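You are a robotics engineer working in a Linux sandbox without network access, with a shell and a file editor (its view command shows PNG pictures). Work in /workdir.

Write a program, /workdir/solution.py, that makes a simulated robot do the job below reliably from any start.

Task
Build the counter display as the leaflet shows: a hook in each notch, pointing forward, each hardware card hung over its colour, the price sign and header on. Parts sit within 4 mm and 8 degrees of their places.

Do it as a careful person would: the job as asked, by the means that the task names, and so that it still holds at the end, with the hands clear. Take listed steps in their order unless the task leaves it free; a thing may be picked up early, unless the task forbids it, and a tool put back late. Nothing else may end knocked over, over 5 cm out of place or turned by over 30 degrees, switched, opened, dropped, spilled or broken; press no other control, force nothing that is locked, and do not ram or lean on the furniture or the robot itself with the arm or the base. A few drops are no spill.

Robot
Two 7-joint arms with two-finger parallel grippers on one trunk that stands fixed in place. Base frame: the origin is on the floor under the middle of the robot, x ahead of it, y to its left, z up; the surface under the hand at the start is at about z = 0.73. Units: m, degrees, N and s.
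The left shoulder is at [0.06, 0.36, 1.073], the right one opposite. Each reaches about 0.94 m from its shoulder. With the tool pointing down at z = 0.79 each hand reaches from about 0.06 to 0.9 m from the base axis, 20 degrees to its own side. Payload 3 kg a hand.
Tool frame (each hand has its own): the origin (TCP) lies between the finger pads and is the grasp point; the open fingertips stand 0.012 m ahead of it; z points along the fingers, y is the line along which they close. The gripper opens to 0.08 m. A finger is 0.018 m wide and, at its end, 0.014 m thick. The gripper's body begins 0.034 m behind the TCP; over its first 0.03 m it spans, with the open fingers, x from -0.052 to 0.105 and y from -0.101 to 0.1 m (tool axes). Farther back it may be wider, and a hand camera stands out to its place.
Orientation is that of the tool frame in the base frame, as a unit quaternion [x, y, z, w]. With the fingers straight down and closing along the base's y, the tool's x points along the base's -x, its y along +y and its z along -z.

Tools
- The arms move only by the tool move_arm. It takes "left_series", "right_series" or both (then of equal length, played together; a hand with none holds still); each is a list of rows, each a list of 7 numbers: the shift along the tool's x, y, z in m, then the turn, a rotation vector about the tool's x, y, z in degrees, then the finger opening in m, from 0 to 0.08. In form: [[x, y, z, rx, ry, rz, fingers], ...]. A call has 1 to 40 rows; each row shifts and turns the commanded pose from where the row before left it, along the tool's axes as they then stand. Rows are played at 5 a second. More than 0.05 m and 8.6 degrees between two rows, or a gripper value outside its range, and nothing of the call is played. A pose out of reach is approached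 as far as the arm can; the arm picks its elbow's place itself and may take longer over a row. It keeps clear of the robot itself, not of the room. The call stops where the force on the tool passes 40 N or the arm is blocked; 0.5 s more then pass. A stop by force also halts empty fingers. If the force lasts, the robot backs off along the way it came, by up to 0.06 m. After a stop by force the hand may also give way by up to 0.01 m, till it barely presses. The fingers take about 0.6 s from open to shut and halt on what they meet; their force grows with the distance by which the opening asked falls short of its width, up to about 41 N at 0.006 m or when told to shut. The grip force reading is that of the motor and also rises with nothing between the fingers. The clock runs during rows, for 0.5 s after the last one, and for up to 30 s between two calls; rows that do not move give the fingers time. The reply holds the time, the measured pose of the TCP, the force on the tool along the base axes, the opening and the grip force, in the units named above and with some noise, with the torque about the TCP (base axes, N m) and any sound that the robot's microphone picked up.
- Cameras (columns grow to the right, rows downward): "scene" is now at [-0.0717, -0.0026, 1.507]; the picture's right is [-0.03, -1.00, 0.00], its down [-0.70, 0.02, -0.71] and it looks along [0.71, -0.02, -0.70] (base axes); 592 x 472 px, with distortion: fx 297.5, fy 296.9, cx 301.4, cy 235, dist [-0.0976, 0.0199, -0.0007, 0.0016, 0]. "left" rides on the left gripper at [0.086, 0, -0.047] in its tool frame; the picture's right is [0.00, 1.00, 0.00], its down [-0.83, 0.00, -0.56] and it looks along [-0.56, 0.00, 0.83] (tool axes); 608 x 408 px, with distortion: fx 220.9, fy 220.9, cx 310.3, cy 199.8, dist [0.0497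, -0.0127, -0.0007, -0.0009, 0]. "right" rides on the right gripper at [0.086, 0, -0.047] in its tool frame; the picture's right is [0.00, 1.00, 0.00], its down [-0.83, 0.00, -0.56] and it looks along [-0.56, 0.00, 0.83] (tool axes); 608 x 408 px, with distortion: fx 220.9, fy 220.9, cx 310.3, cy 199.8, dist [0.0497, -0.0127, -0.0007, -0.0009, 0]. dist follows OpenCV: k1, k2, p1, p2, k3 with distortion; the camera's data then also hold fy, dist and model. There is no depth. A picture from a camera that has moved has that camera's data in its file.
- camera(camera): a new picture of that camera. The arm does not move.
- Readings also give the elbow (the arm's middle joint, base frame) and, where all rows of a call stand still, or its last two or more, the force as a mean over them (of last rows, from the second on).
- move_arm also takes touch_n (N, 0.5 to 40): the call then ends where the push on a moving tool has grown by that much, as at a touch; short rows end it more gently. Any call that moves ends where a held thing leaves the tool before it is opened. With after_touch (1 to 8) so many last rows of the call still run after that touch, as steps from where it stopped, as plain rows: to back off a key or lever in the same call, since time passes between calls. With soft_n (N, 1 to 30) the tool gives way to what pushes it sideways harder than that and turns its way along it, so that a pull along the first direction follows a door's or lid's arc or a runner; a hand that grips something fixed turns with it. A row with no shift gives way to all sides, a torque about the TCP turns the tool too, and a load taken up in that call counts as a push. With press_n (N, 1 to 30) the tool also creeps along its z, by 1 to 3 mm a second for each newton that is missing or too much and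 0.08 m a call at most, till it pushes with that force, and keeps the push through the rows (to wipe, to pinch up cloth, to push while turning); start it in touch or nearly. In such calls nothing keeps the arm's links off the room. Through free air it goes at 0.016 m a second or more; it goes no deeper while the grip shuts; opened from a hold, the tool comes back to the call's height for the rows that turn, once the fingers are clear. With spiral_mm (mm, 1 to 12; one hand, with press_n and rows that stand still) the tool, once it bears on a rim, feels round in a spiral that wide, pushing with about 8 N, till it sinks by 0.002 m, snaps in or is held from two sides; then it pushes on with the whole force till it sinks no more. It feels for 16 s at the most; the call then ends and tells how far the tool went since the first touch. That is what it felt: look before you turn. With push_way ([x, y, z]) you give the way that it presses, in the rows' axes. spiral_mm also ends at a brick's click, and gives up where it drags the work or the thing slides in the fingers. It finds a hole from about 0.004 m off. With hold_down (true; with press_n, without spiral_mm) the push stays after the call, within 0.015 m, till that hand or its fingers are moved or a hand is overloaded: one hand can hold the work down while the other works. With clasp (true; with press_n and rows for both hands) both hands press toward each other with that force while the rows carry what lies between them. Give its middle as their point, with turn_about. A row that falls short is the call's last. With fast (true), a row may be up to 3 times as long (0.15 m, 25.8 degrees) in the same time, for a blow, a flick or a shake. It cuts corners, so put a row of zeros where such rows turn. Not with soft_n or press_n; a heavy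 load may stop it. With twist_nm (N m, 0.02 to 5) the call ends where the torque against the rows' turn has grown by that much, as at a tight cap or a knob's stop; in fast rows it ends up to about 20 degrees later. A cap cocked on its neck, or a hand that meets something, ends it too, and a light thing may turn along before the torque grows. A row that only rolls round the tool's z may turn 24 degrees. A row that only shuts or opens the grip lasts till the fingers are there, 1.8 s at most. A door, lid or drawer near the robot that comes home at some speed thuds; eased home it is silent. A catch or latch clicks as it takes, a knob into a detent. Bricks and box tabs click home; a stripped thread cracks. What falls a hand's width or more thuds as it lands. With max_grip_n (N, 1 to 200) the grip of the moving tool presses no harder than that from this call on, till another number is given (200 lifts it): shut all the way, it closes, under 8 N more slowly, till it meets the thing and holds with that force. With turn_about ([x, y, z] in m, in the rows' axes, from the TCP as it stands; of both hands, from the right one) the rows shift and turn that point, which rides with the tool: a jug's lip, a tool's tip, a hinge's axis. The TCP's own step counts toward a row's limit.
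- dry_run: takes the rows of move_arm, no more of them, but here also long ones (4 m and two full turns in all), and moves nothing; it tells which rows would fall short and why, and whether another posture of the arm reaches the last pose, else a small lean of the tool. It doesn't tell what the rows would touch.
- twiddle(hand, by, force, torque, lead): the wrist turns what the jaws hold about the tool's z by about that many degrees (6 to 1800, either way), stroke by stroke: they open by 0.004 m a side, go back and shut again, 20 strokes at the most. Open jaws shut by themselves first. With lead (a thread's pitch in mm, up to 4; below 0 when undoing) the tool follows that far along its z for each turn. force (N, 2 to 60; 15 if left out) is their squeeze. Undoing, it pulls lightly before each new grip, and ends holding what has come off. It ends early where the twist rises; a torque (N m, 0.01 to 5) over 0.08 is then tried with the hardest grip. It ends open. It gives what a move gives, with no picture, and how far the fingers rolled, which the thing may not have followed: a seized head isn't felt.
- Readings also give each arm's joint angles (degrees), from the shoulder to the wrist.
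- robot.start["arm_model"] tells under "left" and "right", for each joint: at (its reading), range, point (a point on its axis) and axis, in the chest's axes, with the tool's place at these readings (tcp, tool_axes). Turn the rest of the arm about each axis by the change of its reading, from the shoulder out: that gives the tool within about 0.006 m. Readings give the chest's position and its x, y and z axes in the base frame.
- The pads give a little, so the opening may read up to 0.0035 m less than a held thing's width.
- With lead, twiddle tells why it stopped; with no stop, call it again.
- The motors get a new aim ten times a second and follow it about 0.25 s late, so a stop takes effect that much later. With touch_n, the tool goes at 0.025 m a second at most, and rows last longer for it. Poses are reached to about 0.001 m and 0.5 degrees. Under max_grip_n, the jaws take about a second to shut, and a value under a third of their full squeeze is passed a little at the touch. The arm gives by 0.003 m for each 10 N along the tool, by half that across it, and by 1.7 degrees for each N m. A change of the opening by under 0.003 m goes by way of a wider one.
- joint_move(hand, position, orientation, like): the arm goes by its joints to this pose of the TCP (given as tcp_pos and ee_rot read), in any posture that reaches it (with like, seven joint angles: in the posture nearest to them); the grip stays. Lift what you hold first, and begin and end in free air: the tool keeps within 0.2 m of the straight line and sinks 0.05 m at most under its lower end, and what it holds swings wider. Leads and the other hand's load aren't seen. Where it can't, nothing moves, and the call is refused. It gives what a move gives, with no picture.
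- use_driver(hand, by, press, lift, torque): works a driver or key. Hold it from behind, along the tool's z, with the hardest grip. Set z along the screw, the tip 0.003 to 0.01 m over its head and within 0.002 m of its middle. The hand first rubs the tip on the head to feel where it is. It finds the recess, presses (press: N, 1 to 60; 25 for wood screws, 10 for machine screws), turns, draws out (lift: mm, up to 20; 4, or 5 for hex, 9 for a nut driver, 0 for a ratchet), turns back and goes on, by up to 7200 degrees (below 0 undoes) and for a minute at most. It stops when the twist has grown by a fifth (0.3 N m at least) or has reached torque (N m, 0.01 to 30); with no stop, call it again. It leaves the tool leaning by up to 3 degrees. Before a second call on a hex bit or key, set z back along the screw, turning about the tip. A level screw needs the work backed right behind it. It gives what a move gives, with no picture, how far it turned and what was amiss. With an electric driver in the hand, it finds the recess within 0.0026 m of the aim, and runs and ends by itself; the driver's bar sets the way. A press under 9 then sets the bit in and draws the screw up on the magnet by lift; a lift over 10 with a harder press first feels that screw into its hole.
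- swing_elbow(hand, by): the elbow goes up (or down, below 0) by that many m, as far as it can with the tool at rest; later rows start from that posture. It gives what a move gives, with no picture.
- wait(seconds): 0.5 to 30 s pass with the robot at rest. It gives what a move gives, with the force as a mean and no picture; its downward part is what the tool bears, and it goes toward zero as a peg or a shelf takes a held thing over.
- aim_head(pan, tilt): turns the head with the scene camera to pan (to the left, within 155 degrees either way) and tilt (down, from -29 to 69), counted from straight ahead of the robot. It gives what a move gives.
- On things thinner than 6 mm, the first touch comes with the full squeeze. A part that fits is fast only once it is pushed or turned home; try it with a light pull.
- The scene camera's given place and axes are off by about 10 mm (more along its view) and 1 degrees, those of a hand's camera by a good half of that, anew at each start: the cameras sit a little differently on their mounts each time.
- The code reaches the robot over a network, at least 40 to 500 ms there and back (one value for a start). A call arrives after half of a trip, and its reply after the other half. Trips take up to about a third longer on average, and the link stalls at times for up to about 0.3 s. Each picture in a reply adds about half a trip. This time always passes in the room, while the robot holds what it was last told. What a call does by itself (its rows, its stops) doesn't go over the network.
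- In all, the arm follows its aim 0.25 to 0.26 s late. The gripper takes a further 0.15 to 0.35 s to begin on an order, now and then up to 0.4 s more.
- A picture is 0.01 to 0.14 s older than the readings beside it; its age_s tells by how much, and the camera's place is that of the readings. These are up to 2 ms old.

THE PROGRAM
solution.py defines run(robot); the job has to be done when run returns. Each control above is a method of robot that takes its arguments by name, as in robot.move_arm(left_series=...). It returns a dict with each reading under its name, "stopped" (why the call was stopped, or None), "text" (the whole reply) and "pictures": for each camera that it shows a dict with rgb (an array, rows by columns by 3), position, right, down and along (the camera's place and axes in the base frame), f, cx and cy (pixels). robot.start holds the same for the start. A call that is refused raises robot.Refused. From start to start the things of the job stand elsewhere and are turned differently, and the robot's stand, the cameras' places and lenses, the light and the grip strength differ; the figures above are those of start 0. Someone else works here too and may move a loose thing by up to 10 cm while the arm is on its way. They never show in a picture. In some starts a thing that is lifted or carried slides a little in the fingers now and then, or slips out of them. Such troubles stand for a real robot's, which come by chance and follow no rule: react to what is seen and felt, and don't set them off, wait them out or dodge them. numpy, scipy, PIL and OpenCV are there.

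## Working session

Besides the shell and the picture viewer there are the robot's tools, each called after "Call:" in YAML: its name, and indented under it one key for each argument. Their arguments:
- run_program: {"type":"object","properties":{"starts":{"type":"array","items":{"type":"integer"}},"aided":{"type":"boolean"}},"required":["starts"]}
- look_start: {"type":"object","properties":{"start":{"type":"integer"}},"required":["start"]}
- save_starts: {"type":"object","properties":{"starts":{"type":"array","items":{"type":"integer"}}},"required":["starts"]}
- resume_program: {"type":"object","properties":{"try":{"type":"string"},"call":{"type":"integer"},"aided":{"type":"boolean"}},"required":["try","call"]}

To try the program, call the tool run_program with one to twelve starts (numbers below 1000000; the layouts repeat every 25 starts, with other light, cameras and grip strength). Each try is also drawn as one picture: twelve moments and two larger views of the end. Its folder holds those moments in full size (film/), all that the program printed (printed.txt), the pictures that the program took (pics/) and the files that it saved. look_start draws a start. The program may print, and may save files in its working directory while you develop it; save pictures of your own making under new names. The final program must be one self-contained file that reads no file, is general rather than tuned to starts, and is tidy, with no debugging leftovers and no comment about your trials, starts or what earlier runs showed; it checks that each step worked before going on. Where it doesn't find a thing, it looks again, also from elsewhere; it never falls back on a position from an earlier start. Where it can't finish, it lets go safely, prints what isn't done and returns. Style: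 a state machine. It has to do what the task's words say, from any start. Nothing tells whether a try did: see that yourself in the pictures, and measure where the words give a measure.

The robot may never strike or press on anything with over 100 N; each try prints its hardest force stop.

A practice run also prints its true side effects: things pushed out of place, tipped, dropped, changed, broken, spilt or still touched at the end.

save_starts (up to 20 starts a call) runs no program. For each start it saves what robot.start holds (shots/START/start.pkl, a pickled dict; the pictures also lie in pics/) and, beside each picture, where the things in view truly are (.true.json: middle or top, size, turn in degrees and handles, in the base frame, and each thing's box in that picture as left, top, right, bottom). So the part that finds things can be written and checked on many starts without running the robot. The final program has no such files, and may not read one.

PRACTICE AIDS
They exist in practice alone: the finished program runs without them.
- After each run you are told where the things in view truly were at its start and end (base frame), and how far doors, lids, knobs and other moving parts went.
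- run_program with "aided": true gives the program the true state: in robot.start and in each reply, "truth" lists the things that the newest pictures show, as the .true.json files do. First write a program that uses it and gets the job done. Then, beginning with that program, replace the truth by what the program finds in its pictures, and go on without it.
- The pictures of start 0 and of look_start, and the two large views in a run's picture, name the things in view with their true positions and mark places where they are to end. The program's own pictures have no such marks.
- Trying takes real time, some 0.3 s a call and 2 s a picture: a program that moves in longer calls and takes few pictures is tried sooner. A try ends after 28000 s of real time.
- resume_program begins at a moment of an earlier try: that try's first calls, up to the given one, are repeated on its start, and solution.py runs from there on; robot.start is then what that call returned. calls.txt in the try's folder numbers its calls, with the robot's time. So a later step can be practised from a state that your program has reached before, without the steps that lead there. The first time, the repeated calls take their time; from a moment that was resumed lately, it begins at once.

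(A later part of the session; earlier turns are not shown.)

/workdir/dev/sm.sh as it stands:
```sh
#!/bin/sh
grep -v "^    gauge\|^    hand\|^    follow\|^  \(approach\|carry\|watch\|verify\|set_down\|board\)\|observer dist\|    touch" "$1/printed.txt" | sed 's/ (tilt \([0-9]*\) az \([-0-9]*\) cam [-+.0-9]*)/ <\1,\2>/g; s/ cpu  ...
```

```bash
cd /workdir && sh dev/sm.sh runs/024_start125 200 | tail -60; grep -c "TEST DROP" runs/024_start1{25,26,30}/printed.txt
```

```text
  survey #0 t=0
    search header 14 views trust 1.0 g/a 1.3 a 26176 e 0.58/4336 d 0.5 [-182  132   29] err [-0.2  0.2  2.5] (yaw -86.0 tilt 2)
    search post 14 views trust 1.1 g/a 3.3 a 13025 e 0.53/2666 d 0.5 [100 240  96] err [0.5 0.6 2.2] (yaw -90.0 tilt 0)
    search post 14 views trust 0.9 g/a 3.8 a 12117 e 0.51/1769 d 0.5 [100 320  95] err [0.3 0.5 2.2] (yaw -90.0 tilt 0)
    search hook 14 views trust 1.1 g/a 3.0 a 1957 e 0.54/939 d 0.6 [110 427  12] err [-0.3  0.1  1.8] (yaw 108.0 tilt 0)
    search hook 14 views trust 0.9 g/a 4.1 a 1751 e 0.52/898 d 0.6 [161 334  12] err [0.  1.  1.7] (yaw -176.0 tilt 0)
    search hook 14 views trust 0.9 g/a 3.1 a 2323 e 0.51/1187 d 0.6 [-65 393  12] err [-0.7  0.7  2. ] (yaw -132.0 tilt 0)
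    search hook 20 views trust 0.9 g/a 3.6 a 4773 e 0.51/1406 d 0.5 [-64 393  12] err [0.7 1.2 1.3] (yaw -132.0 tilt 0)
LEG right post: red card[ 195 -254    0] w44~ right <42,-34> -> [-135. -175.    7.] <45,0> real 316
LEG right post: post[100 240  96] w12 left <60,0> -> right post <60,0> real 359
  RE-ROUTE right post: post[101 239 145] w12 left <62,0> -> left post <59,0> real 385
LEG right post: post[ 84 149 114] w18 right <45,0> -> right post <45,0> real 449
LEG left post: post[100 320  96] w18 left <45,1> -> left post <45,-90> real 540
LEG price sign: price sign[-100 -300   21] w4 right <15,90> -> price sign <15,91> real 633
LEG crossbar: crossbar[-61   0  21] w14 right <30,91> -> crossbar <30,90> real 725
  true_up #290 t=470
LEG hook over green: hook[-27 204  12] w16 left <0,-120> -> [-60. 175.  12.] <0,178> real 848
   ! call 311 move_arm stopped in row 13 (left hand): the held thing left the tool; the commanded pose is now the measured  []
lift: the hook has slipped out of the left hand
  recover #311 t=507
  search #312 t=510
    search hook 3 views trust 0.9 g/a 3.6 a 2091 e 0.52/740 d 0.5 [-22 206  12] err [-0.2  0.6  1. ] (yaw 79.0 tilt 0)
    search hook 5 views trust 1.0 g/a 3.0 a 5111 e 0.52/1525 d 0.4 [-22 205  12] err [-0.2  0.2  0.8] (yaw 79.0 tilt 0)
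LEG hook over green: hook[-22 205  12] w16 left <0,175> -> [-60. 175.  12.] <0,178> real 913
LEG hook over green: hook[-59 175  12] w21 right <15,-1> -> hook over green <15,90> real 973
   ! call 361 joint_move  ['heard: thud']
carry: the hook has slipped out of the right hand
  recover #361 t=595
   ! call 362 move_arm stopped in row 3 (right hand): the held thing left the tool; the commanded pose is now the measured  []
  search #362 t=596
LEG hook over green: hook[-64 393  12] w21 left <15,46> -> [-120.  175.   12.] <15,0> real 1028
LEG hook over green: hook[-117  176   12] w21 right <15,-1> -> hook over green <15,90> real 1178
  RE-ROUTE hook over green: hook[  56 -103  228] w21 right <15,91> -> [-105. -100.   14.] <28,30> real 1266
LEG hook over green: hook[-104 -100   13] w21 right <30,31> -> hook over green <30,90> real 1304
LEG hook over blue: hook[110 427  12] w16 left <0,177> -> [-75. 250.  12.] <0,178> real 1384
LEG hook over blue: hook[-75 250  12] w21 right <30,31> -> hook over blue <30,90> real 1443
LEG hook over yellow: hook[161 333  12] w21 left <15,4> -> [-15. 275.  12.] <15,90> real 1535
LEG hook over yellow: hook[-15 274  12] w21 left <30,-89> -> hook over yellow <30,-89> real 1617
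  RE-ROUTE hook over yellow: hook[ 56  32 232] w21 left <26,-89> -> [-45. 225.  12.] <34,-60> real 1661
LEG hook over yellow: hook[-46 225  12] w21 left <30,-60> -> hook over yellow <30,-89> real 1699
NO ERRAND for hook over red
  survey #648 t=1111
NO ERRAND for hook over red
  survey #682 t=1197
  inspect #713 t=1276
  finish #721 t=1291
Not done: hook over red, red card, yellow card, blue card, green card, header
end t=1298 real 2039 cpu 404 mem 405 calls 723 pics 230 troubles 2
runs/024_start125/printed.txt:0
runs/024_start126/printed.txt:1
runs/024_start130/printed.txt:1
```

```bash
cd /workdir && sh dev/sm.sh runs/024_start144 200 | tail -60; cat src/f_z_find.py
```

```text
  survey #0 t=0
    search crossbar 14 views trust 0.3 g/a 1.1 a 15379 e 0.41/5714 d 0.5 [-16 -27  22] err [5.7 1.9 7.5] (yaw -89.0 tilt 26)
    search post 14 views trust 0.7 g/a 3.3 a 11389 e 0.48/2490 d 0.5 [100 241  96] err [-0.3 -0.3  2.3] (yaw -90.0 tilt 0)
    search post 14 views trust 0.8 g/a 4.1 a 11006 e 0.49/1936 d 0.6 [100 321  97] err [-0.1 -0.1  3.3] (yaw -90.0 tilt 0)
    search price sign 14 views trust 0.3 g/a 0.1 a 4258 e 0.69/947 d 0.6 [-101 -301   21] err [-2.1 -1.6  1.8] (yaw -90.0 tilt 0)
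    search hook 14 views trust 1.1 g/a 3.5 a 2119 e 0.54/939 d 0.8 [202 339   6] err [-0.2 -0.   1.7] (yaw 94.0 tilt 8)
    search hook 14 views trust 0.4 g/a 3.5 a 2195 e 0.43/1113 d 0.6 [ 24 397  12] err [-0.9  0.9  1.7] (yaw 5.0 tilt 0)
    search crossbar 20 views trust 0.9 g/a 2.4 a 48921 e 0.51/7956 d 0.4 [-28  33  12] err [-0.1 -1.   0.3] (yaw -90.0 tilt 0)
    search post 20 views trust 1.1 g/a 2.7 a 14472 e 0.54/2201 d 0.4 [100 321  96] err [ 0.6 -0.4  0.6] (yaw -90.0 tilt 0)
    search price sign 20 views none lost 
    search hook 20 views trust 0.4 g/a 3.6 a 5954 e 0.44/1594 d 0.4 [ 24 397  12] err [-0.1  0.8 -0.4] (yaw 5.0 tilt 0)
  search #88 t=187
    search price sign 3 views none lost 
  search #95 t=205
  survey #95 t=205
    search price sign 14 views none lost 
  search #126 t=256
  survey #126 t=256
    search price sign 14 views trust 0.5 g/a 0.3 a 3982 e 0.68/963 d 0.5 [-100 -300   21] err [-1.  -1.1  0.1] (yaw -90.0 tilt 0)
    search price sign 16 views none lost 
  search #161 t=322
  survey #161 t=322
    search price sign 14 views trust 0.5 g/a 0.3 a 4164 e 0.69/887 d 0.5 [-100 -301   21] err [-1.  -1.3  0.1] (yaw -90.0 tilt 0)
    search price sign 16 views none lost 
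LEG right post: post[100 240  96] w18 right <60,0> -> right post <60,90> real 653
LEG left post: post[100 320  95] w18 left <45,-0> -> left post <45,-0> real 814
NO ERRAND for price sign
  survey #288 t=520
    search price sign 14 views none lost 
NO ERRAND for price sign
  survey #323 t=577
    search price sign 14 views none lost 
  inspect #355 t=632
    search price sign 4 views trust 0.0 g/a 0.3 a 914 e 0.66/289 d 0.9 [-101 -300   21] err [-1.7 -0.3  0.3] (yaw -90.0 tilt 0)
    search price sign 6 views none lost 
  finish #368 t=658
Not done: price sign, crossbar, hook over green, hook over blue, hook over yellow, hook over red, red card, yellow card, blue card, green card, header
end t=662 real 1071 cpu 178 mem 432 calls 369 pics 146 troubles 0


# ---------------------------------------------------------------- finding the plinth and the parts

SLIDES = np.array([shift(x, 0, z) @ turn(Y, degrees) for x, z in itertools.product(np.arange(-0.02, 0.021, 0.0025), repeat=2)
                   for degrees in (0, -4, 4, -9, 9, -16, 16, -25, 25, -40, 40)])


def find_patches(view, level):
    """The board's pose and the pixels of the plinth's colour patches, if three or more of them are in view."""
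    blobs = []
    for colour, y in PATCHES.items():
        mask = (view.costs[colour] == view.least_costs) & (view.least_costs < -16)
        _, _, stats, centres = cv2.connectedComponentsWithStats(np.uint8(mask).reshape(view.rgb.shape[:2]))
        for area, centre in zip(stats[1:, 4], centres[1:]):
            if area >= 6:
                spot, right, down = view.on_level(centre + np.eye(3, 2, -1), level)
                if 3e-4 < area * np.linalg.norm(np.cross(right - spot, down - spot)) < 1.8e-3:
                    blobs.append((colour, np.array([PATCH_X, y, PLINTH_TOP + 1]) / 1000, spot, centre))
    best = None
    for (first, home, spot, _), (second, other_home, other_spot, _) in itertools.combinations(blobs, 2):
        if first is second:
            continue
        row = (other_spot - spot) / (other_home - home)[1]
        if abs(np.linalg.norm(row) - 1) > 0.2 or angle(row, Y) > 45:
            continue
        found = {}
        for colour, own_home, own_spot, centre in blobs:
            miss = np.linalg.norm(spot + row * (own_home - home)[1] - own_spot)
            if miss < found.get(colour, (0.008,))[0]:
                found[colour] = (miss, own_home, centre)
        merit = len(found) - 30 * sum(miss for miss, _, _ in found.values())
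        if len(found) >= 3 and (best is None or merit > best[0]):
            board = frame((spot + other_spot) / 2, Z, np.cross(row, Z)) @ pose(-(home + other_home) / 2)
            best = (merit, board, [(own_home, centre) for _, own_home, centre in found.values()])
    return best and best[1:]


def align_patches(board, sightings):
    """Fit the board's pose and the lenses to the middles of the patches; sightings: (view, point, pixel)."""
    lenses = list(dict.fromkeys(view.lens for view, _, _ in sightings))
    corrections = [lens.correction for lens in lenses]
    spreads = np.concatenate([spread_of(50, (0.001, 0.001, 5))] + [spread_of(12, 1)] * len(lenses))

    def misses(state):
        changes = twist((state * spreads).reshape(-1, 6))
        for lens, correction, change in zip(lenses, corrections, changes[1:]):
            lens.correction = correction @ change
        return np.concatenate([view.project(apply(board @ changes[0], point))[0] - pixel
                               for view, point, pixel in sightings] + [0.3 * state])

    state = least_squares(misses, np.zeros(len(spreads)), loss="soft_l1", f_scale=0.5).x
    misses(state)
    return board @ twist((state * spreads)[:6])


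class Sight:
    """What a view shows where a part is not: the cost of each pixel's colour, and the distance behind it."""

    def __init__(self, view, others):
        self.view = view
        depth, paints = view.render(others + view.blockers)
        height, width = view.rgb.shape[:2]
        kernel, pixels = np.ones((3, 3)), np.arange(height * width)
        self.depth, *paints = [a.repeat(2, 0).repeat(2, 1)[:height, :width].ravel()
                               for a in (depth + 0.006, paints, cv2.erode(paints, kernel), cv2.dilate(paints, kernel))]
        self.costs = np.min([np.where(paint == Paint.ANY, view.least_costs + 12, view.costs[paint, pixels])
                             for paint in paints], axis=0).astype(np.int16)

    def pixels(self, local):
        """The numbers of the pixels at points in the camera's frame, and which of the points are in sight."""
        u, v, inside = self.view.lens.project(*local)
        pixels = np.where(inside, np.int32(v + 0.5) * self.view.lens.width + np.int32(u + 0.5), 0)
        return pixels, inside & ((local ** 2).sum(0) < self.depth[pixels] ** 2)

    def gains(self, local, paints):
        """How much better these paints explain the pixels at points in the camera's frame, and which are in sight."""
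        pixels, seen = self.pixels(local)
        return (self.costs[pixels] - self.view.costs[paints, pixels]) / np.float32(16), seen

    def edge_gains(self, shape, T, turned, shifts):
        """For the shape turned a little from T to each of some poses, and then shifted: how well its edges meet the picture's."""
        view, gains = self.view, np.zeros((len(turned), len(shifts)))
        shown = view.seen_edges(shape, T, Boxes())
        if not len(shown):
            return gains
        stride, C = 1 + len(shown) // 160, view.camera
        zoom = max(NEAR / np.median((apply(T, shape.points[shown]) - view.eye) @ C[:3, 2]), 1)
        field = cv2.resize(view.edge_field(zoom).view(np.float32).reshape(-1, round(view.lens.width / zoom), 2), view.rgb.shape[1::-1])
        for k, T in enumerate(turned):
            points, tangents = view.edges(shape, T, shown[::stride])
            ways = (view.project(points + 1e-4 * tangents)[0] - view.project(points)[0]) @ (1, 1j) / 1e-4
            pixels, seen = self.pixels(np.float32(apply(inv(C), points).T[:, None]) + np.float32(shifts @ C[:3, :3]).T[..., None])
            meeting = -(field.view(np.complex64).ravel()[pixels] * np.complex64(np.exp(-2j * np.angle(ways)))).real
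            gains[k] = (seen * (np.maximum(meeting, 0) - 0.3)) @ np.float32(np.minimum(np.abs(ways), view.lens.focus[0] / NEAR))
        return gains * stride * shape.spacing

    def exposed(self, shape, T):
        """Indices of the skin points that the shape turns to the camera and does not hide itself."""
        eye = apply(inv(T), self.view.eye)
        facing = np.flatnonzero(((eye - shape.skin) * shape.normals).sum(1) > 0)
        facing = facing[self.view.project(apply(T, shape.skin[facing]))[1]]
        return facing[~shape.opaque.grown(-1e-4).hide(shape.skin[facing], eye)] if len(shape.opaque) > 1 else facing

    def score(self, shape, poses, exposed, most):
        """For each pose, the gain summed over the pixels that the shape covers, and their number."""
        which = exposed[:most]
        points, normals = np.float32(shape.skin[which]), np.float32(shape.normals[which])
        relative = np.float32(inv(self.view.camera) @ poses)
        local = (relative[:, :3, :3] @ points.T + relative[:, :3, 3:]).transpose(1, 0, 2)
        gains, seen = self.gains(local, shape.paints[which])
        facing = np.maximum(inv(relative)[:, :3, 3] @ normals.T - (normals * points).sum(1), 0)
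        areas = seen * facing / np.maximum(local[2], 0.04) ** 3
        size = shape.area * self.view.lens.focus.prod() * len(exposed) / max(len(which), 1)
        return (areas * gains).sum(1) * size, areas.sum(1) * size


class Finder:
    """Searches some views for one part: by its colours first, then by its edges."""

    def __init__(self, world, part, views):
        self.world, self.part, self.shape = world, part, part.shape
        self.others, self.obstacles = world.drawn(part), world.obstacles(part, world.leaflet)
        self.sights = [Sight(view, self.others) for view in views]
        self.random = np.random.default_rng(len(views))
        self.paint = np.bincount(self.shape.paints)[1:].argmax() + 1
        self.core = self.shape.skin[self.shape.paints == self.paint]

    def best_sights(self, T, count=5):
        """The sights that show most of the part at this pose, each with the skin points that it may show."""
        sights = [(sight, sight.exposed(self.shape, T)) for sight in self.sights]
        areas = np.array([sight.score(self.shape, T[None], exposed, 100)[1][0] for sight, exposed in sights])
        return [sights[k] for k in np.argsort(-areas)[:count] if areas[k] > 0]

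    def loosely(self, T, mm, along_itself=0.0):
        """A guess whose ends may be off by about so many mm, and that may slide by a share of its size."""
        size = 1000 * (self.shape.high - self.shape.low)
        radii = np.sqrt((size ** 2).sum() - size ** 2) / 2
        return Guess(self.shape, T, spread_of(mm + along_itself * size, np.minimum(np.degrees(1.5 * mm / radii), 15)),
                     T @ pose(self.core.mean(0)))

    def rate(self, poses, sights, most):
        """The gain at each pose, less a toll for sinking into the ground."""
        gain, area = np.sum([sight.score(self.shape, poses, exposed, most) for sight, exposed in sights], axis=0)
        return gain - 500 * area.mean() * np.maximum(self.world.sunk(self.shape, poses) - 0.001, 0)

    def climb(self, guess, sights, rounds):
        """Raise the gain by sampling round the guess, ever more closely."""
        middle, scatter = np.zeros(6), np.eye(6)
        for stage in range(rounds):
            trials = middle + self.random.standard_normal((120, 6)) @ np.linalg.cholesky(scatter).T
            trials[0] = middle
            poses = guess.changed(trials * guess.spread)
            best = trials[np.argsort(-self.rate(poses, sights, 60 + 40 * stage))[:14]]
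            steps, middle = best - middle, best.mean(0)
            scatter = 0.15 * scatter + 0.5 * np.cov(best.T) + 0.3 * steps.T @ steps / len(best) + 1e-4 * np.eye(6)
        return guess.changed(middle * guess.spread)

    def gain(self, T, sights):
        return np.sum([sight.score(self.shape, T[None], sight.exposed(self.shape, T), 2000) for sight, _ in sights],
                      axis=0)[:, 0]

    def seeds(self, count):
        """Rough poses from all over the table, the likeliest first."""
        step = 0.005
        low, high = np.array([-0.23, -0.62, -0.008]), np.array([0.28, 0.62, 0.03 + np.ptp(self.shape.corners, axis=0).max()])
        high[2] = min(high[2], 0.22)
        size = np.int32((high - low) / step)
        cells = apply(np.float32(self.world.board @ pose(low)), step * np.indices(size, np.float32).reshape(3, -1).T)
        total, weight = np.zeros(len(cells), np.float32), np.full(len(cells), 8, np.float32)
        for sight in self.sights:
            local = np.ascontiguousarray(apply(np.float32(inv(sight.view.camera)), cells).T)
            gains, seen = sight.gains(local, self.paint)
            nearness = seen / np.maximum(local[2], 0.2) ** 2
            total += gains * nearness
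            weight += nearness
        field = total / weight
        warm = np.flatnonzero(field > 0)
        field[warm[self.world.leaflet.solid.distance(cells[warm]) < 0.02]] = 0
        hot = np.flatnonzero(field > max(0.8, 0.3 * field.max()))
        hot = hot[self.obstacles.distance(cells[hot]) > -0.001]
        if not len(hot):
            return []
        trials, rests = 40000, np.array(self.part.kind.rests)
        leans = self.random.standard_normal((trials, 3)) * (1, 1, 0) * self.random.choice((0, 0, 0.15, 0.6), (trials, 1))
        R = Rotation.from_rotvec(leans) * Rotation.from_rotvec(self.random.uniform(0, 2 * np.pi, (trials, 1)) * Z)
        poses = np.tile(np.eye(4), (trials, 1, 1))
        poses[:, :3, :3] = R.as_matrix() @ rests[self.random.integers(len(rests), size=trials), :3, :3]
        poses[:, :3, 3] = (cells[self.random.choice(hot, trials)]
                           - np.einsum("nij,nj->ni", poses[:, :3, :3], self.random.choice(self.core, trials)))
        poses[:, 2, 3] += np.maximum(self.world.sunk(self.shape, poses), 0)
        on_board = np.float32(inv(self.world.board) @ poses)
        points = on_board[:, :3, :3] @ np.float32(self.core[:40].T) + on_board[:, :3, 3:]
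        index = np.int32((points - np.float32(low[:, None])) / step + 0.5).transpose(1, 0, 2)
        inside = ((index >= 0) & (index < size[:, None, None])).all(0)
        merit = np.where(inside, field[np.ravel_multi_index(index, size, mode="clip")], -2).mean(1)
        merit -= 0.5 * np.linalg.norm(leans, axis=1) + 40 * np.maximum(points[:, 2].min(1) - 0.02, 0)
        middles = poses[:, :3, :3] @ self.core.mean(0) + poses[:, :3, 3]
        seeds = []
        while len(seeds) < count and merit.max() > 0:
            best = merit.argmax()
            seeds.append(poses[best])
            near = np.linalg.norm(middles - middles[best], axis=1) < 0.025
            alike = np.abs((poses[near, :3, :3] * poses[best, :3, :3]).sum(1)).min(1) > 0.94
            merit[near] *= np.where(alike | (self.part.kind is HOOK), 0, 0.8)
        return seeds

    def variants(self, T):
        """Other poses in which the part might look much the same."""
        centre, size = self.core.mean(0), np.ptp(self.core, axis=0)
        found = [T]
        for R in Rotation.create_group("O").as_matrix():
            other = T @ pose(centre, R) @ pose(-centre)
            if (np.abs(np.abs(R) @ size - size).max() < 0.01
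                    and all(gap(other @ twin, known)[1] > 1 for known in found for twin in self.part.kind.twins)):
                found.append(other)
        return found[1:]

    def polish(self, guess, sights):
        adjust([guess], [sight.view for sight, _ in sights], self.others)
        guess.gain, guess.area = self.gain(guess.pose, sights)
        guess.merit = guess.gain + 12 * (guess.edge_support - 0.15 * guess.edge_length)
        guess.merit += guess.area * (0.3 * guess.pose[2, 2] - 300 * max(self.world.sunk(self.shape, guess.pose[None])[0] - 0.003, 0))
        return guess

    def supported(self, T, play):
        """Whether the part would touch something at this pose without being inside it; a rod may pass through it."""
        gaps = [self.shape.solid.gaps(T[None], boxes, 0.05)[0]
                for boxes in (self.obstacles, self.obstacles.only(self.obstacles.paints != Paint.STEEL))]
        return gaps[0] < play and gaps[1] > -play

    def trust(self, guess):
        """Above 0 for a fit that may be believed, above 1 for one beyond doubt."""
        if not guess or not guess.area:
            return -1.0
        by_edges = ((guess.edge_support - 10) / max(guess.edge_length, 1) - (0.27 if self.part.colour else 0.36)) / 0.16
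        by_colours = guess.gain / guess.area - 0.5
        return min(by_edges, by_colours + min(guess.edge_length / 800, 0.7) * max(by_edges - 1, 0))

    def certainty(self, guess):
        """The trust in a find, which is not beyond doubt while the views leave its place unsure."""
        return min(self.trust(guess), 0.0025 / guess.doubt(self.shape.corners)) if guess else -1.0

    def spun(self, T, sights, count):
        """The best of all the ways in which a hook may lie with its saddle at the same spot."""
        turns = np.array([turn(Z, degrees) for degrees in range(0, 360, 4)])
        pitches = np.array([turn(axis, degrees) for axis, degrees in ((Y, 0), (Y, 12), (Y, -12), (Y, 26), (X, 25), (X, -25))])
        R = (turns[:, None, None] @ pitches[:, None] @ HOOK.rests).reshape(-1, 4, 4)[:, :3, :3]
        centre = self.core.mean(0)
        poses = np.tile(np.eye(4), (len(R), 1, 1))
        poses[:, :3, :3], poses[:, :3, 3] = R, apply(T, centre) - R @ centre
        poses[:, 2, 3] += np.clip(self.world.sunk(self.shape, poses), -0.004, 0.004)
        gain = self.rate(poses, [(sight, np.arange(len(self.shape.skin))) for sight, _ in sights], 250)
        found = []
        for T in poses[np.argsort(-gain)[:200]]:
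            if len(found) < count and all(gap(T, other)[1] > 20 for other in found):
                found.append(T)
        return found

    def straightened(self, T):
        """The pose turned about its middle till the part lies level."""
        up = max((rest[2, :3] for twin in self.part.kind.twins for rest in self.part.kind.rests @ twin), key=T[2, :3].dot)
        middle = apply(T, self.core.mean(0))
        return pose(middle, Rotation.align_vectors([Z], [T[:3, :3] @ up])[0].as_matrix()) @ pose(-middle) @ T

    def lowered(self, T):
        """The pose moved up or down a little, to where the part would come to rest."""
        poses = np.array([moved(T, Z * rise) for rise in np.arange(-0.016, 0.008, 0.001)])
        gaps = self.shape.solid.gaps(poses, self.obstacles, 0.001)
        return poses[(gaps > min(gaps.max(), 0) - 5e-4).argmax()]

    def improve(self, best, starts, sights):
        return max([best] + [self.polish(self.loosely(T, 4), sights) for T in starts], key=lambda guess: guess.merit)

    def fit(self, T, sights):
        """The best fit near a pose, with the part turned in any way."""
        best, fits = self.polish(self.loosely(T, 4), sights), []
        for T in [T] + (self.spun(T, sights, 8) if self.part.kind is HOOK else self.variants(T)):
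            own = [(sight, sight.exposed(self.shape, T)) for sight, _ in sights]
            T = self.climb(self.loosely(T, 2, 0.01), own, 5)
            fits.append((self.rate(T[None], own, 2000)[0], T))
        fits.sort(key=lambda fit: -fit[0])
        best = self.improve(best, [T for _, T in fits[:4]], sights)
        best = self.improve(best, [self.lowered(self.straightened(T)) for T in (best.pose, *[T for _, T in fits[:2]])], sights)
        for hop in range(20):
            trust = self.trust(best) if self.supported(best.pose, 0.006) else -1
            if hop >= 3 and trust > 1.3 or hop >= 6 and trust < -0.5:
                break
            start = self.loosely(best.pose, 2 + hop % 3 * 1.5, 0.01)
            T = start.changed(start.spread * self.random.standard_normal(6))
            best = self.improve(best, [self.lowered(T) if hop % 2 else T], sights)
        rivals = sorted((T for T in self.variants(best.pose) if self.supported(T, 0.008)), key=lambda T: -self.gain(T, sights)[0])
        return self.levelled(self.improve(best, rivals[:3], sights), sights)

    def levelled(self, guess, sights):
        """The fit with the part set straight on the ground, unless the edges speak against that."""
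        T = self.straightened(guess.pose)
        depth = self.world.sunk(self.shape, T[None])[0]
        if gap(T, guess.pose)[1] > 12 or abs(depth) > 0.005:
            return guess
        level = Guess(self.shape, moved(T, Z * depth), spread_of((3, 3, 0.4), (0.1, 0.1, 5)))
        return level if self.polish(level, sights).edge_support > 0.95 * guess.edge_support else guess

    def leads(self, likely):
        """Poses worth a close fit, with their sights: the likely ones that look right, then the best from all over the table."""
        for T in likely:
            sights = self.best_sights(T)
            if sights and self.trust(self.polish(self.loosely(T, 3), sights)) > 0:
                yield T, sights
        rough = []
        for T in likely + self.seeds(10):
            sights = self.best_sights(T)
            if sights:
                T = self.spun(T, sights, 1)[0] if self.part.kind is HOOK else T
                T = self.climb(self.loosely(T, 4, 0.06), [(sight, sight.exposed(self.shape, T)) for sight, _ in sights], 8)
                guess = self.polish(self.loosely(T, 4), sights)
                if guess.gain > 0 and self.supported(guess.pose, 0.012):
                    rough.append((guess.merit / guess.area, guess.pose, sights))
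        yield from (found[1:] for found in sorted(rough, key=lambda found: -found[0])[:4])

    def search(self, likely=()):
        """The surest fit at one of the likely poses, in one of the board's holders or anywhere else, if there is one."""
        fits = []
        for T, sights in self.leads([*likely, *[self.world.board @ T for T in IN_HOLDERS.get(self.part.kind, ())]]):
            guess = self.fit(T, sights)
            if self.trust(guess) > 0 and guess.area > 200 and self.supported(guess.pose, 0.006):
                fits.append(guess)
                if self.certainty(guess) > 1:
                    break
        return max(fits, key=self.certainty, default=None)

    def shows(self):
        """Whether the views show enough of where the part is thought to be to tell if it is there."""
        T = self.part.pose
        for sight, exposed in self.best_sights(T, 1):
            facing = ((apply(inv(T), sight.view.eye) - self.shape.skin) * self.shape.normals).sum(1) > 0
            local = apply(inv(sight.view.camera) @ T, self.shape.skin[exposed]).T
            return (sight.gains(local, self.shape.paints[exposed])[1].sum() > 0.45 * facing.sum()
                    and sight.score(self.shape, T[None], exposed, 300)[1][0] > 250)
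        return False

    def follow(self, *other_poses):
        """The best fit near the part's pose or near the other poses at which it may be."""
        sights = self.best_sights(self.part.pose)
        if not sights:
            return None
        best = max((self.polish(self.loosely(T, 1.5), sights) for T in (self.part.pose, *other_poses)),
                   key=lambda guess: guess.merit)
        if self.trust(best) < 1:
            starts = [self.climb(self.loosely(self.part.pose, mm, 0.01), sights, 6) for mm in (2, 4)]
            starts += [self.lowered(T) for T in (*starts, self.straightened(self.part.pose))]
            other = self.improve(best, starts, sights)
            best = other if self.trust(other) > self.trust(best) + 0.3 else best
        return self.levelled(best, sights)

    def slid_by_edges(self, tool, grip):
        """A few poses to which the part may have slid a little between the pads of a tool, going by its edges."""
        T, arcs = self.part.pose, np.arange(-24, 25) * 0.0016
        radius = np.linalg.norm(apply(inv(tool) @ T, self.shape.corners)[:, ::2], axis=1).max()
        turned = np.array([tool @ turn(Y, np.degrees(arc / radius)) @ inv(tool) @ T for arc in arcs])
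        shifts = np.array(list(itertools.product(np.arange(-12, 13) * 0.0013, repeat=2))) @ tool[:3, [0, 2]].T
        gains = sum(sight.edge_gains(self.shape, T, turned, shifts) for sight in self.sights)
        gains -= 1000 * np.hypot(arcs[:, None] / 2, np.linalg.norm(shifts, axis=1))
        best = np.unravel_index(np.argsort(-gains, axis=None)[:600], gains.shape)
        poses, found = np.array([moved(turned[k], shifts[n]) for k, n in zip(*best)]), []
        for T in poses[self.part.kind.pinch(inv(poses) @ tool, grip.widths[0])[1]]:
            if len(found) < 4 and all(np.abs(self.part.marks(T) - self.part.marks(other)).max() > 0.0025 for other in found):
                found.append(T)
        return found

    def slid_by_colours(self, tool, grip, sights):
        """The pose, if any, to which the part is likeliest to have slid, even a long way, going by its colours."""
        poses = tool @ SLIDES @ inv(tool) @ self.part.pose
        poses = poses[np.argsort(-self.rate(poses, sights, 300))[:200]]
        return [self.climb(pinched(self.shape, T, tool, grip, 2), [(sight, sight.exposed(self.shape, T)) for sight, _ in sights], 5)
                for T in poses[self.part.kind.pinch(inv(poses) @ tool, grip.widths[0])[1]][:1]]

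    def in_hand(self, tool, grip):
        """The best fit between the pads of a tool; the farther the part would have slid in them, the better it has to fit."""
        sights = [(sight, np.arange(len(self.shape.skin))) for sight in self.sights]
        starts = (self.part.pose, *self.slid_by_edges(tool, grip), *self.slid_by_colours(tool, grip, sights))
        guesses = [self.polish(pinched(self.shape, T, tool, grip, 1.5), sights) for T in starts]
        colour_weight = 0.03 * guesses[0].edge_length / max(guesses[0].area, 1)
        return max(guesses, key=lambda guess: guess.edge_support - 0.35 * guess.edge_length + colour_weight * guess.gain
                   - 1500 * self.part.travel(guess.pose))

    def leaflet(self):
        """The leaflet leans back on the table behind the board."""
        feet = np.array([self.world.board @ shift(x, y, -0.004) @ turn(Z, degrees) for degrees in range(-12, 13, 4)
                         for x in np.arange(0.19, 0.3, 0.01) for y in np.arange(-0.2, 0.21, 0.015)])
        lean = turn(Y, LEAFLET_LEAN)
        sights = self.best_sights(feet[len(feet) // 2] @ lean, 10)
        gains = sum(sight.score(LEAFLET, feet @ lean, exposed, 300)[0] for sight, exposed in sights).reshape(7, -1)
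        guesses = [Guess(LEAFLET, foot @ lean, spread_of((10, 10, 1), (0.1, 0.5, 3)), foot)
                   for foot in feet.reshape(7, -1, 4, 4)[range(7), gains.argmax(1)]]
        for guess in guesses:
            adjust([guess], [sight.view for sight, _ in sights], self.others, (12, 10, 8, 6, 4, 3, 2, 1.5))
        return max(guesses, key=lambda guess: guess.edge_support)
```

```bash
cd /workdir && ls runs/024_start144/img | head -70 | tr '\n' ' '; ls runs/024_start144/*.pk | head -30; cat src/e_view.py
```

```text
0004_scene.png 0006_scene.png 0008_scene.png 0010_left.png 0012_left.png 0015_left.png 0018_left.png 0020_left.png 0022_left.png 0025_left.png 0028_right.png 0030_right.png 0033_right.png 0036_right.png 0038_right.png 0040_right.png 0043_right.png 0047_left.png 0049_left.png 0052_left.png 0056_right.png 0058_right.png 0060_right.png 0063_right.png 0065_right.png 0068_left.png 0071_left.png 0074_left.png 0077_left.png 0080_right.png 0082_right.png 0085_left.png 0088_left.png 0091_right.png 0093_right.png 0095_right.png 0098_left.png 0100_left.png 0102_left.png 0104_left.png 0106_left.png 0108_left.png 0110_left.png 0113_right.png 0115_right.png 0117_right.png 0119_right.png 0121_right.png 0123_right.png 0125_right.png 0128_left.png 0130_left.png 0132_left.png 0134_left.png 0136_left.png 0138_left.png 0140_left.png 0143_right.png 0145_right.png 0147_right.png 0149_right.png 0151_right.png 0153_right.png 0155_right.png 0158_right.png 0161_right.png 0164_left.png 0166_left.png 0168_left.png 0170_left.png runs/024_start144/case0095_follow_blue_card.pk
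runs/024_start144/case0095_follow_green_card.pk
runs/024_start144/case0095_follow_red_card.pk
runs/024_start144/case0095_follow_yellow_card.pk
runs/024_start144/case0201_follow_post.pk
runs/024_start144/case0203_follow_post.pk
runs/024_start144/case0211_hand_post.pk
runs/024_start144/case0214_hand_post.pk
runs/024_start144/case0223_hand_post.pk
runs/024_start144/case0225_hand_post.pk
runs/024_start144/case0229_hand_post.pk
runs/024_start144/case0233_hand_post.pk
runs/024_start144/case0237_hand_post.pk
runs/024_start144/case0243_hand_post.pk
runs/024_start144/case0249_hand_post.pk
runs/024_start144/case0253_follow_post.pk
runs/024_start144/case0257_follow_post.pk
runs/024_start144/case0259_follow_post.pk
runs/024_start144/case0267_hand_post.pk
runs/024_start144/case0269_hand_post.pk
runs/024_start144/case0272_hand_post.pk
runs/024_start144/case0278_hand_post.pk
runs/024_start144/case0284_hand_post.pk
runs/024_start144/case0288_follow_post.pk
runs/024_start144/case0363_follow_post.pk
runs/024_start144/state0000_survey.pk
runs/024_start144/state0088_choose.pk
runs/024_start144/state0088_search.pk
runs/024_start144/state0095_choose.pk
runs/024_start144/state0095_search.pk

# ---------------------------------------------------------------- pictures and edge fitting

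# Each paint as it looks in shade and in full light, with the light made neutral.
PALETTE = {Paint.BOARD: ((121, 99, 65), (148, 125, 88)), Paint.TABLE: ((70, 81, 70), (82, 102, 94)),
           Paint.TEAL: ((29, 38, 34), (44, 61, 63)), Paint.ORANGE: ((45, 12, 3), (120, 50, 20)),
           Paint.BROWN: ((54, 34, 17), (84, 59, 36)), Paint.WHITE: ((137, 127, 105), (189, 187, 171)),
           Paint.BLACK: ((20, 17, 14), (34, 33, 32)), Paint.STEEL: ((96, 81, 63), (136, 123, 107)),
           Paint.RED: ((154, 24, 20), (142, 52, 50)), Paint.YELLOW: ((201, 169, 26), (190, 167, 60)),
           Paint.BLUE: ((33, 70, 150), (56, 86, 148)), Paint.GREEN: ((38, 102, 48), (60, 110, 70)),
           Paint.DIGITS: ((105, 40, 32), (150, 112, 98))}
NEAR = 0.17


def colour_features(rgb):
    """Brightness, red against green and yellow against blue, all as logarithms."""
    return np.log(np.float32(rgb) + 6) @ np.float32([[1 / 3, 1, 0.5], [1 / 3, -1, 0.5], [1 / 3, 0, -1]])


def colour_model(paint):
    """Middle of a paint's colours and the matrix that scales their scatter to one."""
    if paint is Paint.ANY:
        return np.float32([4.3, 0, 0.2]), np.diag(np.float32([1.2, 3, 2.5]))
    dull, bright = colour_features(PALETTE[paint])
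    middle, span = (dull + bright) / 2, (bright - dull) / 2
    vivid = 1 + np.linalg.norm(middle[1:])
    scatter = np.diag([0.25, 0.04 * vivid, 0.06 * vivid]) ** 2 + np.outer(span, span)
    return middle, np.linalg.cholesky(np.linalg.inv(scatter)).astype(np.float32)


MIDDLES, SCALES = map(np.array, zip(*map(colour_model, (Paint.ANY, *PALETTE))))


def likeness(features, paint, middle):
    """The density of a paint's colours, scattered round this middle, at each pixel."""
    squares = np.square(SCALES[paint].T @ (features - middle).reshape(-1, 3).T).sum(0)
    return SCALES[paint].diagonal().prod() * (1 + squares / 5) ** -4


def glare(features, board, reach):
    """The board's colour from place to place, evened out over `reach` pixels, where the light makes it shine."""
    usual, samples, board = MIDDLES[Paint.BOARD], features[4::8, 4::8], np.float32(board[2::4, 2::4, None])
    weights = board
    for _ in range(3):
        blurred = cv2.GaussianBlur(np.dstack([weights * samples, weights]), (0, 0), reach / 8)
        field = (blurred[..., :3] + 0.01 * usual) / (blurred[..., 3:] + 0.01)
        weights = board / (1 + np.square((samples - field) @ SCALES[Paint.BOARD] / 2).sum(2, keepdims=True)) ** 2
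    return cv2.resize(np.where(field[..., :1] > usual[0], field, usual), features.shape[1::-1])


def given_pose(picture):
    axes = np.column_stack([picture["right"], picture["down"], picture["along"]])
    return pose(picture["position"], Rotation.from_matrix(axes).as_matrix())


class Lens:
    """A camera; `correction` tells how it truly sits, relative to the place that its pictures give."""

    def __init__(self, picture):
        self.height, self.width = picture["rgb"].shape[:2]
        self.focus = np.array([picture["f"], picture.get("fy", picture["f"])])
        self.centre = np.array([picture["cx"], picture["cy"]])
        self.dist = np.array(picture.get("dist", np.zeros(5)), float)
        self.correction, self.balance = np.eye(4), np.zeros(3, np.float32)
        pixels = np.stack(np.meshgrid(np.arange(0, self.width, 2), np.arange(0, self.height, 2)), -1) + 0.5
        self.grid = np.ascontiguousarray(self.rays(pixels).T.reshape(3, *pixels.shape[:2]), np.float32)

    def rays(self, pixels):
        matrix = np.array([[self.focus[0], 0, self.centre[0]], [0, self.focus[1], self.centre[1]], [0, 0, 1]])
        flat = cv2.undistortPoints(np.asarray(pixels, float).reshape(-1, 1, 2), matrix, self.dist)[:, 0]
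        return unit(np.c_[flat, np.ones(len(flat))])

    def project(self, x, y, z):
        """Columns and rows of points in the camera's frame, and which of them fall inside the picture."""
        k1, k2, p1, p2, k3 = self.dist.tolist()
        (fx, fy), (cx, cy) = self.focus.tolist(), self.centre.tolist()
        depth = np.maximum(z, 1e-3)
        x, y = x / depth, y / depth
        r2 = np.minimum(x * x + y * y, 3.5)
        radial = 1 + r2 * (k1 + r2 * (k2 + r2 * k3)) + 2 * (p1 * y + p2 * x)
        u, v = (x * radial + p2 * r2) * fx + cx, (y * radial + p1 * r2) * fy + cy
        return u, v, (z > 0.015) & (u > 2) & (v > 2) & (u < self.width - 3) & (v < self.height - 3)


class View:
    """One picture; `blockers` are the parts of the robot that it may show, `play` scales how far its pose may be off."""

    def __init__(self, picture, lens, blockers):
        self.rgb = np.ascontiguousarray(picture["rgb"][..., :3])
        self.given, self.lens, self.blockers, self.play = given_pose(picture), lens, blockers, 1.0
        self.tone = cv2.GaussianBlur((np.float32(self.rgb) / 255) ** 1.6, (0, 0), 0.5)
        self.costs = self.least_costs = None

    @property
    def camera(self):
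        return self.given @ self.lens.correction

    @property
    def eye(self):
        return self.camera[:3, 3]

    def project(self, points):
        """Pixels of points in the base frame, and which of them fall inside the picture."""
        C = self.camera
        u, v, inside = self.lens.project(*np.moveaxis((points - C[:3, 3]) @ C[:3, :3], -1, 0))
        return np.stack([u, v], -1), inside

    def on_level(self, pixels, z):
        rays = self.lens.rays(pixels) @ self.camera[:3, :3].T
        return self.eye + rays * ((z - self.eye[2]) / np.minimum(rays[:, 2], -1e-3))[:, None]

    def weigh_colours(self, known):
        """Find how badly each paint explains each pixel; what is known to be in view sets the white balance."""
        features = colour_features(self.rgb)
        depth, paints = self.render(known + self.blockers)
        plain = np.isin(paints, (Paint.BOARD, Paint.TABLE, Paint.TEAL))
        if plain.sum() > 1500:
            self.lens.balance = np.median(features[::2, ::2][plain] - MIDDLES[paints[plain]], axis=0)
        features -= self.lens.balance
        density = np.array([likeness(features, paint, MIDDLES[paint]) for paint in range(len(MIDDLES))])
        board = paints == Paint.BOARD
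        if board.sum() > 1500:
            shining = glare(features, board, 0.03 * self.lens.focus[0] / np.median(depth[board]))
            density[Paint.BOARD] = np.maximum(density[Paint.BOARD], likeness(features, Paint.BOARD, shining))
        self.costs = np.int8(-16 * np.log(0.05 + density / density.mean(0)))
        self.costs[Paint.ANY] = 0
        self.least_costs = self.costs.min(0)
        self.costs = np.vstack([self.costs, self.least_costs])
        streak = np.linalg.norm(colour_features(self.rgb) - colour_features(cv2.medianBlur(self.rgb, 11)), axis=2)
        streak = cv2.GaussianBlur(np.minimum(streak / 0.25, 1), (0, 0), 0.8).ravel()
        self.costs[Paint.STEEL] = np.minimum(self.costs[Paint.STEEL], self.least_costs + 30 - 90 * streak)

    def seen_edges(self, shape, T, others):
        """Which points on the edges of a placed shape this view shows."""
        points, tangents = self.edges(shape, T)
        shown = np.flatnonzero(self.project(points)[1] & (np.abs((tangents * unit(points - self.eye)).sum(1)) < 0.95))
        if len(shown):
            reach = np.linalg.norm(others.halves, axis=1) + np.linalg.norm(shape.high - shape.low) / 2
            sight = along(self.eye, apply(T, shape.middle), 0.03)
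            others = others.only(np.linalg.norm(others.poses[:, None, :3, 3] - sight, axis=2).min(1) < reach + 0.015)
            shown = shown[~(shape.opaque.carried(T).grown(-1e-4) + others).hide(points[shown], self.eye)]
        return shown

    def edges(self, shape, T, which=slice(None)):
        """Points on the edges of a placed shape, those of rods on their rims as seen from here, and their tangents."""
        points, tangents = apply(T, shape.points[which]), shape.tangents[which] @ T[:3, :3].T
        return points + unit(cross(tangents, points - self.eye)) * shape.radii[which, None], tangents

    def match(self, points, tangents, reach):
        """Search across each projected edge for a step in colour, up to `reach` pixels away; close by, pixels count less.

        Gives the step's offset (pixels), its clarity (0 to 1), the offset's slopes with the point's place,
        and the edge's scale (pixels to the metre)."""
        zoom = np.maximum(NEAR / ((points - self.eye) @ self.camera[:3, 2]), 1)[:, None, None]
        pixels = self.project(points[:, None] + 1e-5 * np.eye(4, 3, -1))[0]
        pixels, slopes = pixels[:, 0], (pixels[:, 1:] - pixels[:, :1]) / 1e-5 / zoom
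        way = np.einsum("nji,nj->ni", slopes, tangents)
        scale, way = np.linalg.norm(way, axis=1), unit(way)
        normal = np.c_[-way[:, 1], way[:, 0]]
        steps = np.arange(-np.ceil(2 * reach) - 3, np.ceil(2 * reach) + 4) / 2
        profile = 0
        for side in (-1, 0, 1):
            at = np.float32(pixels[:, None] + zoom * (side * way[:, None] + steps[:, None] * normal[:, None]))
            profile = profile + cv2.remap(self.tone, at, None, cv2.INTER_CUBIC, borderMode=cv2.BORDER_REPLICATE) / 3
        change = profile[:, 2:] - profile[:, :-2]
        contrast = np.linalg.norm(change / (np.abs(profile[:, 1:-1]) + 0.015) ** 0.7, axis=2)[:, 1:-1]
        change = np.linalg.norm(change, axis=2)
        left, mid, right = change[:, :-2], change[:, 1:-1], change[:, 2:]
        steps = steps[2:-2]
        contrast *= (mid >= left) & (mid > right)
        best = (np.arange(len(points)), (contrast * np.exp(-(steps / reach) ** 2)).argmax(1))
        left, mid, right, contrast = left[best], mid[best], right[best], contrast[best]
        offset = steps[best[1]] + 0.25 * np.clip((right - left) / np.maximum(2 * mid - left - right, 1e-9), -1, 1)
        return offset, contrast ** 2 / (contrast ** 2 + 0.13 ** 2), np.einsum("ni,nji->nj", normal, slopes), scale

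    def edge_field(self, zoom):
        """The picture, shrunk by the zoom, as complex numbers: as great as its edges are clear, at twice their normals' angle."""
        shade = cv2.resize(self.tone, None, fx=1 / zoom, fy=1 / zoom, interpolation=cv2.INTER_AREA) ** 0.3 / 0.3
        doubled = np.square((cv2.Sobel(shade, -1, 1, 0) + 1j * cv2.Sobel(shade, -1, 0, 1)) / 8).sum(2)
        return doubled / (cv2.dilate(np.abs(doubled), np.ones((3, 3))) + 0.1 ** 2)

    def render(self, boxes):
        """Distance and paint of the nearest box at every second pixel."""
        C = self.camera
        size = np.array(self.lens.grid.shape[1:])
        depth, paints = np.full(size, np.inf, np.float32), np.zeros(size, np.uint8)
        corners = boxes.corners()
        pixels = self.project(corners)[0][..., ::-1] / 2
        ahead = (corners - C[:3, 3]) @ C[:3, 2] > 0.01
        pad = 2 + 0.03 * np.ptp(pixels, axis=1).max(1, keepdims=True)
        whole = ~ahead.all(1, keepdims=True)
        lows = np.clip(np.where(whole, 0, pixels.min(1) - pad), 0, size).astype(int)
        highs = np.clip(np.where(whole, size, pixels.max(1) + pad), 0, size).astype(int)
        for k in np.flatnonzero(ahead.any(1) & (lows < highs).all(1)):
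            window = np.s_[lows[k, 0]:highs[k, 0], lows[k, 1]:highs[k, 1]]
            seen_from = (inv(boxes.poses[k]) @ C).astype(np.float32)
            pace = 1 / (np.tensordot(seen_from[:3, :3], self.lens.grid[(slice(None), *window)], 1) + np.float32(1e-12))
            middle, span = -seen_from[:3, 3, None, None] * pace, np.abs(pace) * np.float32(boxes.halves[k, :, None, None])
            enter, leave = (middle - span).max(0), (middle + span).min(0)
            hit = (enter < leave) & (enter > 0) & (enter < depth[window])
            depth[window][hit], paints[window][hit] = enter[hit], boxes.paints[k]
        return depth, paints


def twist_slopes(T, points, slopes):
    """How measures with these slopes at the points change as a twist of the frame T carries the points along."""
    slopes = slopes @ T[:3, :3]
    return np.c_[slopes, cross(apply(inv(T), points), slopes)]


class Guess:
    """A shape's pose that may be off by a twist of the frame `anchor` of about the size `spread`."""

    def __init__(self, shape, T, spread, anchor=None):
        self.shape, self.first, self.spread = shape, T, spread
        self.anchor = pose(apply(T, shape.middle)) if anchor is None else anchor
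        self.change, self.covariance = np.zeros(6), np.diag(spread ** 2)
        self.edge_length = self.edge_support = 0.0

    def changed(self, change):
        return self.anchor @ twist(change) @ inv(self.anchor) @ self.first

    @property
    def pose(self):
        return self.changed(self.change)

    def doubt(self, points):
        """The greatest uncertainty (m) in the place of any of these points of the shape."""
        slopes = twist_slopes(self.anchor, np.repeat(apply(self.pose, points), 3, 0), np.tile(np.eye(3), (len(points), 1)))
        return float(np.sqrt(((slopes @ self.covariance) * slopes).sum(1).reshape(-1, 3).sum(1).max()))


def pinched(shape, T, tool, grip, mm):
    """A guess at a shape that may have slid between the pads of a tool by about so many mm; a firm grip keeps it square."""
    if not grip.firm[0]:
        return Guess(shape, T, spread_of((mm, 0.4, mm), (0.6, 1.5 * mm, 0.6)), tool)
    square, askew = grip.takes[0], 0.1 + 250 * grip.widths[0] ** 2
    slide = twist(untwist(inv(T @ square) @ tool) * (1, 0, 1, 0, 1, 0))
    return Guess(shape, tool @ inv(square @ slide), spread_of((mm, 0.1, mm), (askew, 1.5 * mm, askew)), tool)


def adjust(guesses, views, others, reaches=(3, 2, 2, 1.5, 1.2), lenses=()):
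    """Fit the guesses, and how the named lenses sit, to the edges in the views.

    Each view may be slightly off as well; gives copies of them that are set right."""
    spreads = np.array([guess.spread for guess in guesses] + [spread_of(20, 2)] * len(lenses)
                       + [spread_of(0.4, 0.05) * view.play for view in views])
    state = np.zeros_like(spreads)
    state[:len(guesses)] = [guess.change for guess in guesses]
    drifting = [copy.copy(view) for view in views]
    corrections = [lens.correction for lens in lenses]
    shown = {}
    for stage, reach in enumerate(reaches):
        H = np.diag(spreads.ravel() ** -2)
        pull = -H @ state.ravel()
        for k, guess in enumerate(guesses):
            T = guess.pose
            guess.edge_length = guess.edge_support = 0.0
            around = sum((other.shape.shown.carried(other.pose) for other in guesses if other is not guess), others)
            for n, view in enumerate(drifting):
                if stage in (0, len(reaches) // 2):
                    shown[k, n] = view.seen_edges(guess.shape, T, around.grown(-4e-4) + view.blockers)
                if not len(shown[k, n]):
                    continue
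                points, tangents = view.edges(guess.shape, T, shown[k, n])
                offset, clarity, slopes, scale = view.match(points, tangents, reach)
                length = scale * guess.shape.spacing
                guess.edge_length += length.sum()
                guess.edge_support += length @ (clarity * np.exp(-(offset / 0.9) ** 2))
                weights = 1.6 * np.minimum(length, 4) * clarity / (1 + (offset / (0.3 * reach)) ** 2)
                A = np.zeros((len(points), *state.shape))
                A[:, k] = twist_slopes(guess.anchor @ twist(guess.change), points, slopes)
                A[:, n - len(views)] = -twist_slopes(view.camera, points, slopes)
                if view.lens in lenses:
                    A[:, len(guesses) + lenses.index(view.lens)] = A[:, n - len(views)]
                A = A.reshape(len(points), -1)
                H += A.T @ (A * weights[:, None])
                pull += A.T @ (weights * offset)
        covariance = np.linalg.inv(H)
        state += (covariance @ pull).reshape(-1, 6)
        for k, guess in enumerate(guesses):
            guess.change, guess.covariance = state[k].copy(), covariance[6 * k:6 * k + 6, 6 * k:6 * k + 6]
        for lens, correction, change in zip(lenses, corrections, state[len(guesses):]):
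            lens.correction = correction @ twist(change)
        for view, original, change in zip(drifting, views, state[-len(views):]):
            view.given = original.given @ twist(change)
    return drifting
```

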